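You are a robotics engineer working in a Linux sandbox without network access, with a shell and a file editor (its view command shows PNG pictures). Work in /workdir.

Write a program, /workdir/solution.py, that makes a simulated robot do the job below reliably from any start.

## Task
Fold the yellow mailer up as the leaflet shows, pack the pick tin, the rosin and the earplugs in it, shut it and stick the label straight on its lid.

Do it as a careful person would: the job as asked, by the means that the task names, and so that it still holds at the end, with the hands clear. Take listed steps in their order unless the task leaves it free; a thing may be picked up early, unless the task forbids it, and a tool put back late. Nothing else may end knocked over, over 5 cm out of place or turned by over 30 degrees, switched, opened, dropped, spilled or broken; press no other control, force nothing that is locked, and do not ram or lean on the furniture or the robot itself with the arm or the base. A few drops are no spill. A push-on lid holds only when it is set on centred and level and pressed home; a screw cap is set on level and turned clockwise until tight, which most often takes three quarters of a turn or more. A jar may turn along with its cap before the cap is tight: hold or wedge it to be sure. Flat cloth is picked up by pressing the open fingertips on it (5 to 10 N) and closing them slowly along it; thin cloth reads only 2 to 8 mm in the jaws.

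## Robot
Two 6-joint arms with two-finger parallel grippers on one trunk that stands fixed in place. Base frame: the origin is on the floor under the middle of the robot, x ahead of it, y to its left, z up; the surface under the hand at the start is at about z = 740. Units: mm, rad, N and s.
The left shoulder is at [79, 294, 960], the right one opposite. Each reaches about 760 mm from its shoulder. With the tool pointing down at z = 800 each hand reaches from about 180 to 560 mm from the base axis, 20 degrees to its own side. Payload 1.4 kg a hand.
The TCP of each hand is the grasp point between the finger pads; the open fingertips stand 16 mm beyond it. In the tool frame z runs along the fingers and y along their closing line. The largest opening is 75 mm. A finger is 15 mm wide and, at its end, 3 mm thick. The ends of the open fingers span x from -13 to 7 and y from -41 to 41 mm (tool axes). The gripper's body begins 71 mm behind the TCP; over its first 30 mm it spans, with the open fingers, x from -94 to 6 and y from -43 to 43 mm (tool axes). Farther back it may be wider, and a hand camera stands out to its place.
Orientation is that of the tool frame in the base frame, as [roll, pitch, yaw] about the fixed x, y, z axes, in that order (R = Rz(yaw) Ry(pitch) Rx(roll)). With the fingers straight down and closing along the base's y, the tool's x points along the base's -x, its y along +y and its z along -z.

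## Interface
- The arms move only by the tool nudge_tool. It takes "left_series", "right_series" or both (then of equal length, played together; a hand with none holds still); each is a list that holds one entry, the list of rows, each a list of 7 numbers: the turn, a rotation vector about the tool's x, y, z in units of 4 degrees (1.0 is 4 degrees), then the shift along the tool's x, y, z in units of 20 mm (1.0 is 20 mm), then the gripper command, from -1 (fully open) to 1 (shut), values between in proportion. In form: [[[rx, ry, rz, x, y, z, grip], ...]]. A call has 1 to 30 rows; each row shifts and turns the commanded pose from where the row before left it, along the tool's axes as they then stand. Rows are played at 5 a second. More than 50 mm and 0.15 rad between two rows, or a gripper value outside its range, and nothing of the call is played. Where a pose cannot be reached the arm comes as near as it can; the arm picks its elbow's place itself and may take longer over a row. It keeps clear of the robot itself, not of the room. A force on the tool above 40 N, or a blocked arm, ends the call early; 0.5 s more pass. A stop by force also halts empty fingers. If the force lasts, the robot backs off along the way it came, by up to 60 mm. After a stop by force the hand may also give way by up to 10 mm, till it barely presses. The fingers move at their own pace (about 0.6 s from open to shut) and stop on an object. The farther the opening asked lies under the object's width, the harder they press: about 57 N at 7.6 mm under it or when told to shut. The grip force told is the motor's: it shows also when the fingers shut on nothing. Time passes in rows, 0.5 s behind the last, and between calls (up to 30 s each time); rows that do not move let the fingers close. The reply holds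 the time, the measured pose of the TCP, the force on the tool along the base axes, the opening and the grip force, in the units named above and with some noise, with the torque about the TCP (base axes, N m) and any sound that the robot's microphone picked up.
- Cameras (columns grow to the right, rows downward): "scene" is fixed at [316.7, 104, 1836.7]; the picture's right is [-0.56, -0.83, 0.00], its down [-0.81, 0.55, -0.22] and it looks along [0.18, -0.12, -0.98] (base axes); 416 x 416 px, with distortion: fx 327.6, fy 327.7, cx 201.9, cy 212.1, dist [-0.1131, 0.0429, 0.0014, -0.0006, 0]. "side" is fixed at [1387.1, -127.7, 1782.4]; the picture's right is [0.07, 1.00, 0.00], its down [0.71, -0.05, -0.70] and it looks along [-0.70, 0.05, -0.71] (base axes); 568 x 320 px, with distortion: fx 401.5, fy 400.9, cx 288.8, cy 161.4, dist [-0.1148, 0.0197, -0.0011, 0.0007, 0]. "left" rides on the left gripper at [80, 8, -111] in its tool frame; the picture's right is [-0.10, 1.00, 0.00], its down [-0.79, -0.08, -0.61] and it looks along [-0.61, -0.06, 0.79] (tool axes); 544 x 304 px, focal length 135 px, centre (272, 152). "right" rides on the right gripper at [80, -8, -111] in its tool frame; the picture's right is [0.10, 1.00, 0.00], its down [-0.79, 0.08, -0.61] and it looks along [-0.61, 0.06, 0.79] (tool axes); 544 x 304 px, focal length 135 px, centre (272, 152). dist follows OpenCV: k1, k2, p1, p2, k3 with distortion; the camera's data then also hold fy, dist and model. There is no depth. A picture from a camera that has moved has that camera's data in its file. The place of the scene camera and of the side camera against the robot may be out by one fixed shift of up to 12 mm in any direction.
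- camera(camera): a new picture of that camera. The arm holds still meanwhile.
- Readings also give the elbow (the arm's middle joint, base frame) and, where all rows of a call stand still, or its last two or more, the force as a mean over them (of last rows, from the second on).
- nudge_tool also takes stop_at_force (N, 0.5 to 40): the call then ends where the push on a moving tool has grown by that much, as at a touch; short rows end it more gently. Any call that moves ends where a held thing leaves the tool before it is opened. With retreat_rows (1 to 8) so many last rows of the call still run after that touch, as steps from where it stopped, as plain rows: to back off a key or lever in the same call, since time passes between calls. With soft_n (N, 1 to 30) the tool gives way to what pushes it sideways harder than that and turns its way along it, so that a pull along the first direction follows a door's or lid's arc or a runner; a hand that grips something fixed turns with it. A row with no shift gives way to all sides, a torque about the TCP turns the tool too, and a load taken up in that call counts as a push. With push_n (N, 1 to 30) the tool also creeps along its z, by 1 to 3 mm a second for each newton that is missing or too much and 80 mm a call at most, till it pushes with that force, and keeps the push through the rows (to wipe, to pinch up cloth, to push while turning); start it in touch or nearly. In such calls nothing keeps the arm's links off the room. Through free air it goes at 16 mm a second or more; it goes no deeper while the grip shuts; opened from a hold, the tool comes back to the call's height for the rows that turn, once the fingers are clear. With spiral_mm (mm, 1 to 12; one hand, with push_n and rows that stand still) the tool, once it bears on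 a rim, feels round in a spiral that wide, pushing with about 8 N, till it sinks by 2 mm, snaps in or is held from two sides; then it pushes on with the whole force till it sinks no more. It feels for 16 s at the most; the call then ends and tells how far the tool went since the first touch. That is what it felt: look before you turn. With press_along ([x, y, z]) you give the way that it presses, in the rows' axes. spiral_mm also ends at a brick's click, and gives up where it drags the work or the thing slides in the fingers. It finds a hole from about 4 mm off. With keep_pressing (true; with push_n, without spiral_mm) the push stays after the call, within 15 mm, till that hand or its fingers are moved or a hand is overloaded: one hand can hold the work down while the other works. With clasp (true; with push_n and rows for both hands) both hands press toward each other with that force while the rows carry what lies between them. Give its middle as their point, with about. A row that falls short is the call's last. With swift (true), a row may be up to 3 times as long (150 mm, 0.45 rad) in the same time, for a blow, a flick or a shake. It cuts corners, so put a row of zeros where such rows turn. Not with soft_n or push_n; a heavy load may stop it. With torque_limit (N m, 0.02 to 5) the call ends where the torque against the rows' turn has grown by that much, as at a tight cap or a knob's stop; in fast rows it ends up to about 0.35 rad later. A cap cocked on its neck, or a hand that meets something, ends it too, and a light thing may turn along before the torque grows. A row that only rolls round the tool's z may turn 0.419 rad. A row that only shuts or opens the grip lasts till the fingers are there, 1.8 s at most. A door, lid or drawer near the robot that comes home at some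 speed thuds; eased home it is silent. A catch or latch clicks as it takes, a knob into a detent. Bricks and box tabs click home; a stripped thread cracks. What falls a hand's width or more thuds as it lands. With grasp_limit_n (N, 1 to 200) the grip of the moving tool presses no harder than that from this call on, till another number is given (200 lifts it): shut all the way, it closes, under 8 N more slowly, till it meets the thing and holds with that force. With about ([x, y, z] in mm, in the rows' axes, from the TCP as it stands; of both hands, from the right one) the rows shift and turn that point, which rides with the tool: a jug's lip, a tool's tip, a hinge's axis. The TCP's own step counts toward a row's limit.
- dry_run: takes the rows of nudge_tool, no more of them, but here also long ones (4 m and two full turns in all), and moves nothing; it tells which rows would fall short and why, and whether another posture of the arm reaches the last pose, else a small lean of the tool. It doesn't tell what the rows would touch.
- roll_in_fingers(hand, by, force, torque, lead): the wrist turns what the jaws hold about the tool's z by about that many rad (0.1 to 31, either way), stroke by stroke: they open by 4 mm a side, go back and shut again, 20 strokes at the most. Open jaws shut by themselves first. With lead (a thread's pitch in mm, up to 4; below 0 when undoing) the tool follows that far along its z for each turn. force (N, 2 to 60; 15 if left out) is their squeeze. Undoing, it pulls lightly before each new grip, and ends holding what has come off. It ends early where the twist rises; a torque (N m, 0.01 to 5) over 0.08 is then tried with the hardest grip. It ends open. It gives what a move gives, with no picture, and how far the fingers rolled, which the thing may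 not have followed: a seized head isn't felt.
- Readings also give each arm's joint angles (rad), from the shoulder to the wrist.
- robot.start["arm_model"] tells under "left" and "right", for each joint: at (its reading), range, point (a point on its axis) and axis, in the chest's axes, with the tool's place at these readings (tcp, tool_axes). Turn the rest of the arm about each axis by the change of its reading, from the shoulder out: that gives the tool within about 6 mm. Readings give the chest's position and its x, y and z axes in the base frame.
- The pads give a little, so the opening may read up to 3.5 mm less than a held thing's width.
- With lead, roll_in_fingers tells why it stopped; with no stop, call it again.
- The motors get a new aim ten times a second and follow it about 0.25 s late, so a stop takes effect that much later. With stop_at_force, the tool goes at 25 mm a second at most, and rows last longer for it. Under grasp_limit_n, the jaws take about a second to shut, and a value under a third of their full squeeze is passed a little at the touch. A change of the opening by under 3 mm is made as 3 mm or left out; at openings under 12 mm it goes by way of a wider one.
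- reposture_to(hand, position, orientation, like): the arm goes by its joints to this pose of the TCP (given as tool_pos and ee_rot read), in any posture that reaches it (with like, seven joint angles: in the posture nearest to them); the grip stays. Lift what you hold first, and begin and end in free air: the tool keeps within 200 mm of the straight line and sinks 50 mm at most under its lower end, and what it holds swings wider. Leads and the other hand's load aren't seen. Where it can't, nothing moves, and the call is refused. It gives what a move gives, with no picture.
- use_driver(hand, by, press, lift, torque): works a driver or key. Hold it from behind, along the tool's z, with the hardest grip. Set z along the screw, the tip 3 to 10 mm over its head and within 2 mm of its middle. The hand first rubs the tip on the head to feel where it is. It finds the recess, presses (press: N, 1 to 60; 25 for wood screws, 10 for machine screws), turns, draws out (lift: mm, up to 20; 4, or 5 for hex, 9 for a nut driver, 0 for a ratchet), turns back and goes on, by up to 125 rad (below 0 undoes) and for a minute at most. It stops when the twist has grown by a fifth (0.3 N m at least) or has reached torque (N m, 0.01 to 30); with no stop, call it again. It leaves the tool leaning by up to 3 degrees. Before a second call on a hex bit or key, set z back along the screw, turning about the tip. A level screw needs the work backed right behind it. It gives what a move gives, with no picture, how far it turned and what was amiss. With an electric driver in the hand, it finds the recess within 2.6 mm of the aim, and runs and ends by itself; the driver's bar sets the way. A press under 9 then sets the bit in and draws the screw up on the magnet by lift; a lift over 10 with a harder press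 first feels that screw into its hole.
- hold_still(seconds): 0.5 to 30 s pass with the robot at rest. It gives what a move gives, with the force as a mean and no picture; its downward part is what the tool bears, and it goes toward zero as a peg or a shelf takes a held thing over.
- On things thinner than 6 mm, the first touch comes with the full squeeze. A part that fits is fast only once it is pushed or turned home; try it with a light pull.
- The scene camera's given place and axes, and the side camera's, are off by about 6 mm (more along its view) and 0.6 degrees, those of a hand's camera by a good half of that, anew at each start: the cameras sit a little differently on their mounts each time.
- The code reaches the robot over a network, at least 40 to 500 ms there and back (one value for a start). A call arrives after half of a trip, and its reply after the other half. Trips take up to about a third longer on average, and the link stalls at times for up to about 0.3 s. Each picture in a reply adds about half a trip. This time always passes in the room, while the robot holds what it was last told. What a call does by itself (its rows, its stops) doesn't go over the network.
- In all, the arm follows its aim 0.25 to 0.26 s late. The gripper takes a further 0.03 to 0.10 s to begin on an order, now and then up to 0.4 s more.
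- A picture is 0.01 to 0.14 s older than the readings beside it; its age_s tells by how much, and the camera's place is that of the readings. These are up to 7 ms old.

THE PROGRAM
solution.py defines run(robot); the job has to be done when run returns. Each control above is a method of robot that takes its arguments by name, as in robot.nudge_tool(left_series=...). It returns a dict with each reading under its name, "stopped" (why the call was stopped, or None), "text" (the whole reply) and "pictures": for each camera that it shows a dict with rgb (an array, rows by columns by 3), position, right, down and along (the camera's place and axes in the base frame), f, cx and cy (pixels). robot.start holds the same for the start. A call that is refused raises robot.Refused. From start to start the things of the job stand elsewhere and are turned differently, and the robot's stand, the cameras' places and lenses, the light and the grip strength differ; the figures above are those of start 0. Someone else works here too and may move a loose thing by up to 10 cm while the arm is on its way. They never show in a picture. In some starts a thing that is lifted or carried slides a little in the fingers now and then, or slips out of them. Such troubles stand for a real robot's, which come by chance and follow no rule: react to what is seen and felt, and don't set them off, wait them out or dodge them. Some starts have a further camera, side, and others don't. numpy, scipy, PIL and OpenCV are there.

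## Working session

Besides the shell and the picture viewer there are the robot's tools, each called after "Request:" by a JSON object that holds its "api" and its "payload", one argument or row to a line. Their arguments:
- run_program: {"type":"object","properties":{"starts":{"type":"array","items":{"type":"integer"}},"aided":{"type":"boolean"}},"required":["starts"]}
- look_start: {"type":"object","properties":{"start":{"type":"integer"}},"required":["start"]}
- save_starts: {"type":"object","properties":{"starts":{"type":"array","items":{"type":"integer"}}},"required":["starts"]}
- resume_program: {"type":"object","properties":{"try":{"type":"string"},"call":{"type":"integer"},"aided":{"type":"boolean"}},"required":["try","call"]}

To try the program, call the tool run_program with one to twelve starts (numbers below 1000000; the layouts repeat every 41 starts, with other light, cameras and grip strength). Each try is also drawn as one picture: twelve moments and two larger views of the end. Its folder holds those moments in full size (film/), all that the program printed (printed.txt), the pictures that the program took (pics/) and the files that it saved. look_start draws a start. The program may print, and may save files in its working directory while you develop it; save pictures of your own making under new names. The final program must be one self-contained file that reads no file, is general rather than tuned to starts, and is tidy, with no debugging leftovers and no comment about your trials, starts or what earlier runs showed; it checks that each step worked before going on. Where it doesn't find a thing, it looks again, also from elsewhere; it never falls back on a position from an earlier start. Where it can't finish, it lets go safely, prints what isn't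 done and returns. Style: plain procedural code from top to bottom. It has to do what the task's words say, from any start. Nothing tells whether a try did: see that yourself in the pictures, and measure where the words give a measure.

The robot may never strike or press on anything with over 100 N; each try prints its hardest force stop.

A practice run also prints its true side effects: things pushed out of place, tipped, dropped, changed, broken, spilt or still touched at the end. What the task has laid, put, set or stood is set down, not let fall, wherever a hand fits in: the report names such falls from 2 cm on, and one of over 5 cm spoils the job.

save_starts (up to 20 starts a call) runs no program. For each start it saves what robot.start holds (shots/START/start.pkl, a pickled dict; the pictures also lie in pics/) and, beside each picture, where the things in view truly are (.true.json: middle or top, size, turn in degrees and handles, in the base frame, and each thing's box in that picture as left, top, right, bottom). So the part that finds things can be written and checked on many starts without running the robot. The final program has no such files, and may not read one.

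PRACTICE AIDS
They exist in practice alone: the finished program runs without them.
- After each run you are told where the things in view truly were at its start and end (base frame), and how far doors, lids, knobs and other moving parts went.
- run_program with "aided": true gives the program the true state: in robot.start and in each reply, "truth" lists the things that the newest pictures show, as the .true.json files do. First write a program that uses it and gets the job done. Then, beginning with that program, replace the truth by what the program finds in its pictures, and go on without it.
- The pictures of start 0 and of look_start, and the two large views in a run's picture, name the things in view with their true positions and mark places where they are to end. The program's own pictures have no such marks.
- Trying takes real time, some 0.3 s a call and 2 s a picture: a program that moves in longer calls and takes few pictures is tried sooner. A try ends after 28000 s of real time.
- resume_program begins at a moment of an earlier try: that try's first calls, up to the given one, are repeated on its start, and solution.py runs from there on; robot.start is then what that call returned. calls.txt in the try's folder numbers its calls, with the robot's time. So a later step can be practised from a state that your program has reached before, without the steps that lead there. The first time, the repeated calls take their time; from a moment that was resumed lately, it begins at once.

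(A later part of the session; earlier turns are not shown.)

View /workdir/v/m.png

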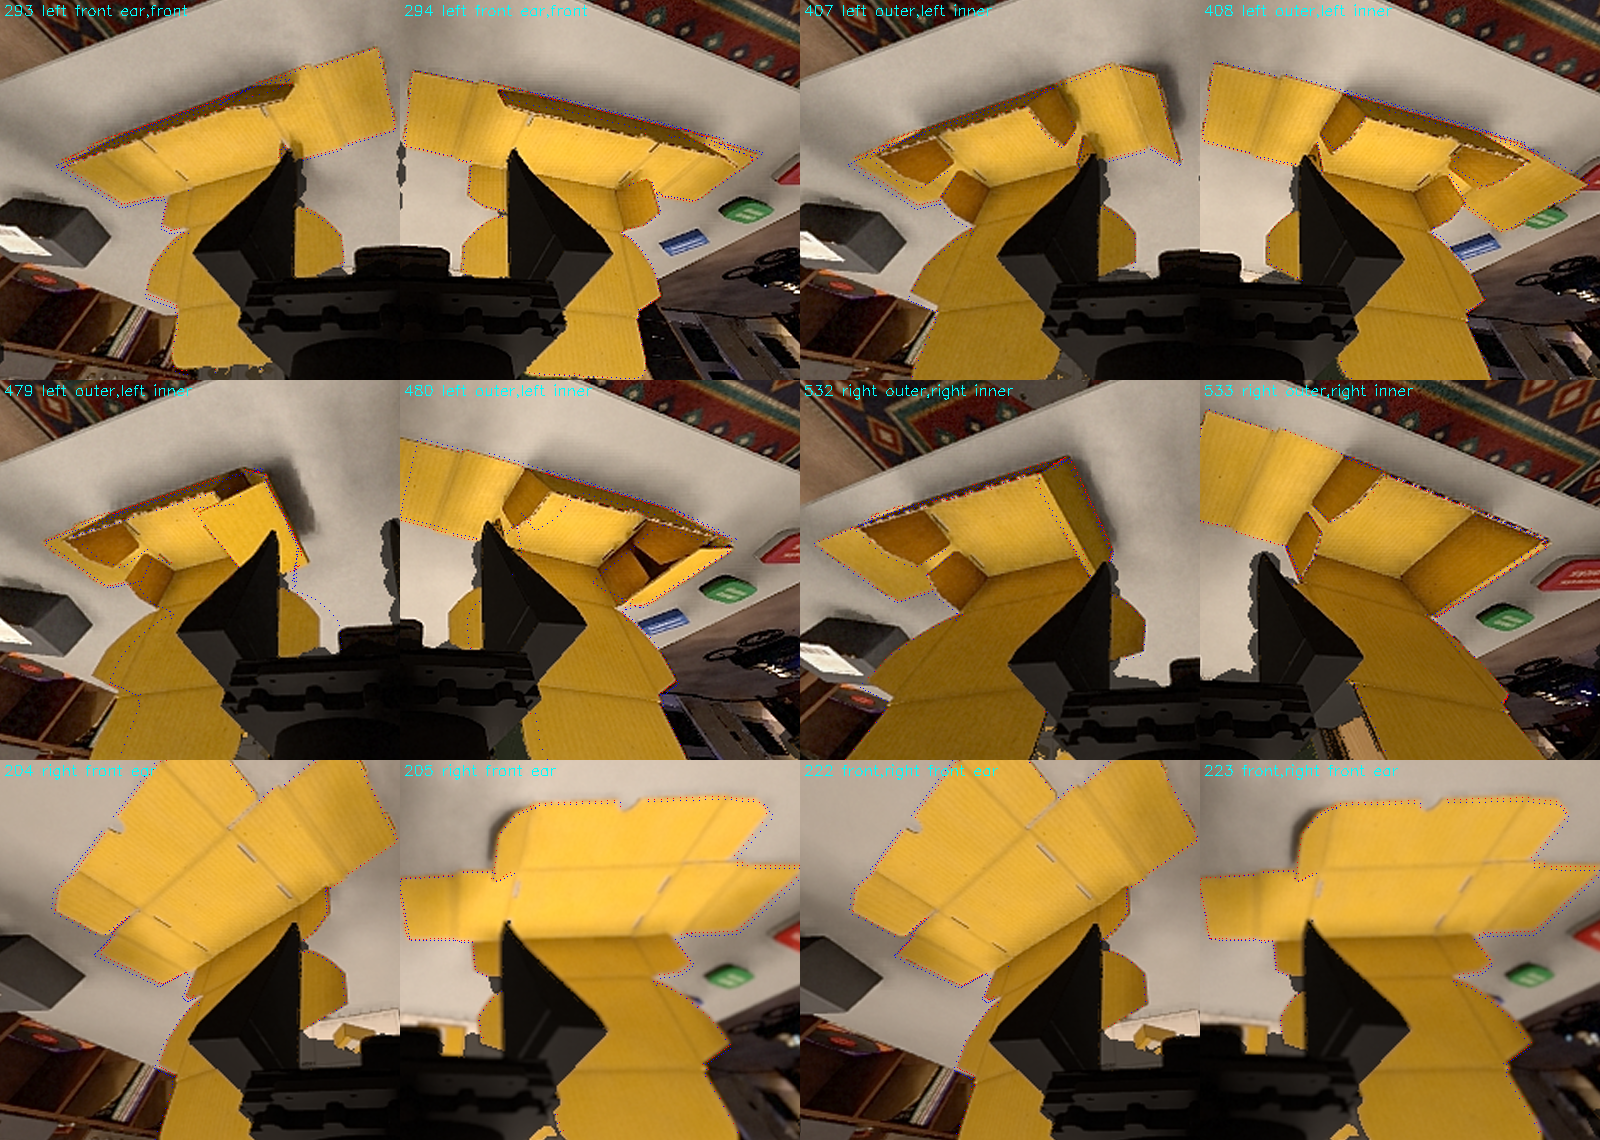

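```bash
cd /workdir && ls && wc -l src/*.py
```

```text
__pycache__
a.txt
b.txt
cal1.pkl
cal1.py
cal2.py
cal3.py
cam.py
chk.py
dev.py
dev2.py
devlib.py
fake.py
fake2.py
fit0.py
fk.sh
geo.py
hv.py
kin.py
lag.py
lib.py
maps.py
mont.py
o.sh
ov.py
pics
reach.py
runs
shots
show.py
sim.py
solution.py
src
start0
t.py
tk.py
tkv.py
top.py
tr.py
truth.py
v
zoom.py
  333 src/10_motion.py
  405 src/20_vision.py
  123 src/25_paths.py
   52 src/30_survey.py
   74 src/35_things.py
   48 src/38_observe.py
  386 src/40_fold.py
   95 src/50_pack.py
   74 src/60_lid.py
   55 src/70_label.py
   54 src/90_run.py
 1699 total
```

```bash
cd /workdir && cat src/10_motion.py
```

```text
"""Fold the mailer, pack it, shut it and label it.

Lengths are in mm, forces in N, angles of poses and creases in degrees.
"""
import contextlib
import itertools
import re
from collections import namedtuple
from types import SimpleNamespace

import cv2
import numpy as np
from scipy.ndimage import map_coordinates
from scipy.sparse.csgraph import dijkstra
from scipy.spatial.distance import cdist
from scipy.spatial.transform import Rotation

HANDS = ('left', 'right')
SIDE = {'left': 1, 'right': -1}
OTHER = {'left': 'right', 'right': 'left'}
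TABLE = 740.0
UP = np.array([0.0, 0.0, 1.0])

S = SimpleNamespace()  # the robot and all that is known so far


class Mishap(Exception):
    """A move did not go as planned; its step may be tried again."""


class GiveUp(Exception):
    """A step of the job cannot be done."""


# ---------------------------------------------------------------- geometry

def turn(axis, rad):
    x, y, z = axis
    k = np.array([[0, -z, y], [z, 0, -x], [-y, x, 0]])
    return np.eye(3) + np.sin(rad) * k + (1 - np.cos(rad)) * k @ k


def rot_x(deg):
    return turn((1, 0, 0), np.radians(deg))


def rot_y(deg):
    return turn((0, 1, 0), np.radians(deg))


def rot_z(deg):
    return turn((0, 0, 1), np.radians(deg))


def from_vector(vector):
    size = np.linalg.norm(vector)
    return turn(vector / size, size) if size > 1e-12 else np.eye(3)


def to_vector(rot):
    return Rotation.from_matrix(rot).as_rotvec()


def vec(*values):
    return np.array(values, float)


def unit(vector):
    return vector / np.linalg.norm(vector, axis=-1, keepdims=True).clip(1e-9)


def cos(deg):
    return np.cos(np.radians(deg))


def sin(deg):
    return np.sin(np.radians(deg))


def wrap(deg, period=360):
    return (deg + period / 2) % period - period / 2


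def tool(yaw=0, tilt=0, roll=0, spin=0):
    """Tool pointing down, its fingers tilted ahead and rolled to the left, all turned by yaw."""
    return rot_z(yaw) @ rot_x(roll) @ rot_y(-tilt) @ np.diag([-1.0, 1, -1]) @ rot_z(spin)


# ---------------------------------------------------------------- arms

JOINTS = [0, 1, 3, 4, 5, 6]                         # the readings that belong to real joints
STIFFNESS = vec(80, 80, 80, 10, 10, 10)             # N m / rad
STICTION = vec(4.5, 14, 11, 7, 7.5, 7) / 1000       # rad by which a joint trails its aim
TIP = vec(0, 0, 14)                                 # end of the shut fingers in the tool frame
EYE, GAZE = vec(80, 0, -111), vec(-0.61, 0, 0.79)   # place and axis of the hand's camera in the tool frame
OPEN, SHUT = 75, 0
SLACK = 15                                          # degrees that the tool may be off where a joint is at its end
POSTURES = vec(0.5, 0.7, 1.4, 0.7, 1.57, 1.2), vec(0.5, 0.7, 1.4, 0.7, 1.57, -1.2)

Way = namedtuple('Way', 'point rot force tip jaws', defaults=((0, 0, 0), TIP, None))
Box = namedtuple('Box', 'middle yaw size')
STAND = Box(vec(0, 0, 825), 0, (320, 900, 50))      # the plate that carries the arms


def read_arm(hand):
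    model = S.reading['arm_model'][hand]
    chest = np.array(S.reading['chest position'])
    return SimpleNamespace(
        at=np.array(model['at'])[JOINTS], limits=np.array(model['range'])[JOINTS],
        points=np.array(model['point'])[JOINTS] + chest, axes=unit(np.array(model['axis'])[JOINTS]),
        tcp=np.array(model['tcp']) + chest, rot=Rotation.from_matrix(np.array(model['tool_axes']).T).as_matrix(),
        offset=np.zeros(6), mount=np.zeros(6), opening=OPEN, load=[], holding=None)


def forward(hand, q):
    """Place, orientation and Jacobian of the TCP."""
    arm = S.arm[hand]
    rot, shift, points, axes = np.eye(3), np.zeros(3), [], []
    for point, axis, angle in zip(arm.points, arm.axes, q - arm.at):
        points.append(rot @ point + shift)
        axes.append(rot @ axis)
        rot = rot @ turn(axis, angle)
        shift = points[-1] - rot @ point
    tcp = rot @ arm.tcp + shift
    return tcp, rot @ arm.rot, np.vstack([np.cross(axes, tcp - points).T, np.transpose(axes)])


def joint_range(hand):
    arm = S.arm[hand]
    return (arm.limits + arm.offset[:, None] + [0.03, -0.03]).T


def clear_of_stand(way):
    """The way with the tool leaning ahead as far as its camera needs to keep off the robot's stand."""
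    lever = way.rot @ (EYE - way.tip)
    eye = way.point + lever
    lack = STAND.size[0] / 2 + 36 - max(0, eye[2] - 885) - eye[0]
    return way._replace(rot=rot_y(np.degrees(max(lack, 0) / max(lever[2], 60))) @ way.rot)


def joints_for(hand, way, near=None, slack=SLACK):
    """Joint angles that put the tip at its point, with the tool turned as asked or at most slack degrees
    otherwise; None where there are none."""
    low, high = joint_range(hand)
    way, best = clear_of_stand(way), (slack, None)
    for q in (S.arm[hand].goal if near is None else near, *POSTURES):
        for count in range(40):
            tcp, rot, jacobian = forward(hand, q)
            miss, twist = way.point - tcp - rot @ way.tip, to_vector(way.rot @ rot.T)
            weight, damping = (200, 25) if count < 8 else (25, 500)
            jacobian = np.vstack([jacobian[:3] + np.cross(jacobian[3:].T, rot @ way.tip).T, weight * jacobian[3:]])
            for _ in range(2):
                change = np.linalg.solve(jacobian.T @ jacobian + damping * np.eye(6),
                                         jacobian.T @ np.r_[miss, weight * twist])
                jacobian[:, ((q <= low) & (change < 0)) | ((q >= high) & (change > 0))] = 0
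            if np.abs(change).max() < 2e-4 and (count > 8 or np.linalg.norm(twist) < 1e-3):
                break
            q = np.clip(q + change * min(1, 0.4 / np.abs(change).max()), low, high)
        askew = np.degrees(np.linalg.norm(twist))
        if np.linalg.norm(miss) < 1.5 and askew < best[0]:
            best = askew, q
            if near is not None or askew < 1:
                break
    return best[1]


def read_joints(hand):
    return np.array(S.reading[hand + '_joint angles'])[JOINTS]


def read_pose(hand):
    return (np.array(S.reading[hand + '_tool_pos']),
            Rotation.from_euler('xyz', S.reading[hand + '_ee_rot']).as_matrix())


def where(hand, tip=TIP):
    """Where a point of the tool really is, and how the tool is turned."""
    tcp, rot, _ = forward(hand, read_joints(hand) + S.arm[hand].offset)
    return Way(tcp + rot @ tip, rot, tip=tip)


def felt(hand):
    return np.array(S.reading.get(hand + '_mean force', S.reading[hand + '_contact_force']))


def opening(hand):
    return S.reading[hand + '_opening']


def take_over(hand):
    """Plan on from where the arm has come to rest."""
    arm = S.arm[hand]
    arm.aim, arm.goal = read_pose(hand), read_joints(hand) + arm.offset
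    arm.force, arm.drift = np.zeros(3), np.zeros(6)


def motor_aim(hand, motors):
    arm = S.arm[hand]
    return *forward(hand, np.clip(motors, *(arm.limits + [0.005, -0.005]).T))[:2], arm.opening


def aim_for(hand, q, force, tip):
    """The pose to command so that the soft arm rests at q while its tip pushes with this force."""
    arm = S.arm[hand]
    arm.drift = np.clip(arm.drift + (q - arm.goal) / 0.004, -1, 1)
    arm.goal, arm.force = q, force
    _, rot, jacobian = forward(hand, q)
    torque = (jacobian[:3].T @ force + jacobian[3:].T @ np.cross(rot @ tip, force)) / 1000
    motors = q - arm.offset + torque / STIFFNESS + arm.drift * STICTION
    return motor_aim(hand, motors)


def plan(hand, ways, step):
    """Aims that lead the tip along straight lines through these ways."""
    arm, aims = S.arm[hand], []
    for way in ways:
        arm.opening = arm.opening if way.jaws is None else way.jaws
        tcp, rot, _ = forward(hand, arm.goal)
        point, force, swing = tcp + rot @ way.tip, arm.force, to_vector(rot.T @ way.rot)
        rows = np.linalg.norm([way.point - point, swing, way.force - force], axis=1) / (step, 0.1, 4)
        rows = max(1, int(np.ceil(rows.max() - 0.02)))
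        for share in np.arange(1, rows + 1) / rows:
            between = Way(point + share * (way.point - point), rot @ from_vector(share * swing), tip=way.tip)
            q = joints_for(hand, between, arm.goal)
            if q is None or np.abs(q - arm.goal).max() > 0.7:
                take_over(hand)
                raise Mishap(f'the {hand} hand cannot reach {np.round(between.point)}')
            aims.append(aim_for(hand, q, force + share * (way.force - force), way.tip))
    return aims


def in_steps(hand, aims):
    """These aims, with more in between where a row cannot go that far."""
    steps, (start, facing) = [], S.arm[hand].aim
    for tcp, rot, jaws in aims:
        swing = to_vector(facing.T @ rot)
        parts = int(max(np.linalg.norm(tcp - start) / 49, np.linalg.norm(swing) / 0.147)) + 1
        steps += [(start + share * (tcp - start), facing @ from_vector(share * swing), jaws)
                  for share in np.arange(1, parts + 1) / parts]
        start, facing = tcp, rot
    return steps


def row_to(hand, tcp, rot, jaws):
    (start, facing), S.arm[hand].aim = S.arm[hand].aim, (tcp, rot)
    return [*(np.degrees(to_vector(facing.T @ rot)) / 4).tolist(), *(facing.T @ (tcp - start) / 20).tolist(),
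            float(1 - 2 * jaws / OPEN)]


def play(aims, rest=0, **options):
    """Play the aims of one or both hands. Any stop takes the aims of both hands away,
    so a hand that holds something down is given its own back."""
    moving, trouble = list(aims), None
    while any(aims.values()) or rest:
        aims = {hand: in_steps(hand, aims[hand]) for hand in aims}
        count, rest = max(map(len, aims.values())) + rest, 0
        for hand, steps in aims.items():
            steps += (steps[-1:] or [(*S.arm[hand].aim, S.arm[hand].opening)]) * (count - len(steps))
        S.reading = S.robot.nudge_tool(**options, **{hand + '_series': [[row_to(hand, *aim) for aim in steps[:30]]]
                                                     for hand, steps in aims.items()})
        S.clicks += S.reading['text'].count('click')
        stop = S.reading['stopped']
        lost = re.search(r'row (\d+).*held thing left', stop or '')
        aims = {hand: steps[int(lost[1]) - 1 if lost else 30:] for hand, steps in aims.items()}
        if stop:
            for hand in HANDS:
                aims.setdefault(hand, [] if trouble else [(*S.arm[hand].aim, S.arm[hand].opening)])
                S.arm[hand].aim = read_pose(hand)
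        if not lost and (stop or 'out of reach' in S.reading['text']):
            for hand in HANDS if trouble else moving:
                take_over(hand)
            aims = {hand: aims[hand] for hand in aims if not trouble and hand not in moving}
            trouble, options = stop or 'a pose was out of reach', {}
    if trouble:
        raise Mishap(trouble)


def move(hand, *ways, step=30, rest=0, jaws=None, **options):
    """Lead the tip along straight lines, by step mm a row."""
    if jaws is not None:
        S.arm[hand].opening = jaws
    play({hand: plan(hand, ways, step)}, rest, **options)


def plan_swing(hand, ways):
    """Aims that turn all joints evenly from way to way."""
    arm, aims = S.arm[hand], []
    for way in ways:
        start, end = arm.goal, joints_for(hand, way)
        if end is None:
            take_over(hand)
            raise Mishap(f'the {hand} hand cannot reach {np.round(way.point)}')
        rows = int(np.linalg.norm((end - start) * vec(1.3, 1, 1, 1, 1, 1)) / 0.12) + 1
        aims += [aim_for(hand, start + (end - start) * row / rows, np.zeros(3), TIP) for row in range(1, rows + 1)]
    return aims


def swing(hand, *ways, rest=0, jaws=None):
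    """Go through free air."""
    if jaws is not None:
        S.arm[hand].opening = jaws
    play({hand: plan_swing(hand, ways)}, rest)


def settle(hand, within=1.5):
    """Take up what the joints' friction has left of the last move."""
    arm = S.arm[hand]
    for _ in range(3):
        miss = arm.goal - arm.offset - read_joints(hand)
        if np.linalg.norm(forward(hand, arm.goal)[0] - where(hand, np.zeros(3)).point) < within:
            return
        off = np.abs(miss) > 0.002
        onward = arm.drift * miss > 0
        drift = np.where(onward, arm.drift + miss / STICTION, 0.9 * np.sign(miss))
        arm.drift = np.where(off, drift, 0).clip(-2.5, 2.5)
        play({hand: [motor_aim(hand, arm.goal - arm.offset + arm.drift * STICTION)]}, rest=1)


def set_jaws(hand, width, rest=3, **options):
    S.arm[hand].opening = width
    play({hand: []}, rest, **options)


def wait(seconds):
    S.reading = S.robot.hold_still(seconds=seconds)


def begin(robot):
    S.robot, S.reading = robot, robot.start
    S.arm = {hand: read_arm(hand) for hand in HANDS}
    S.things, S.clicks, S.latched, S.packed = {'stand': STAND}, 0, [], []
    for hand in HANDS:
        take_over(hand)
```

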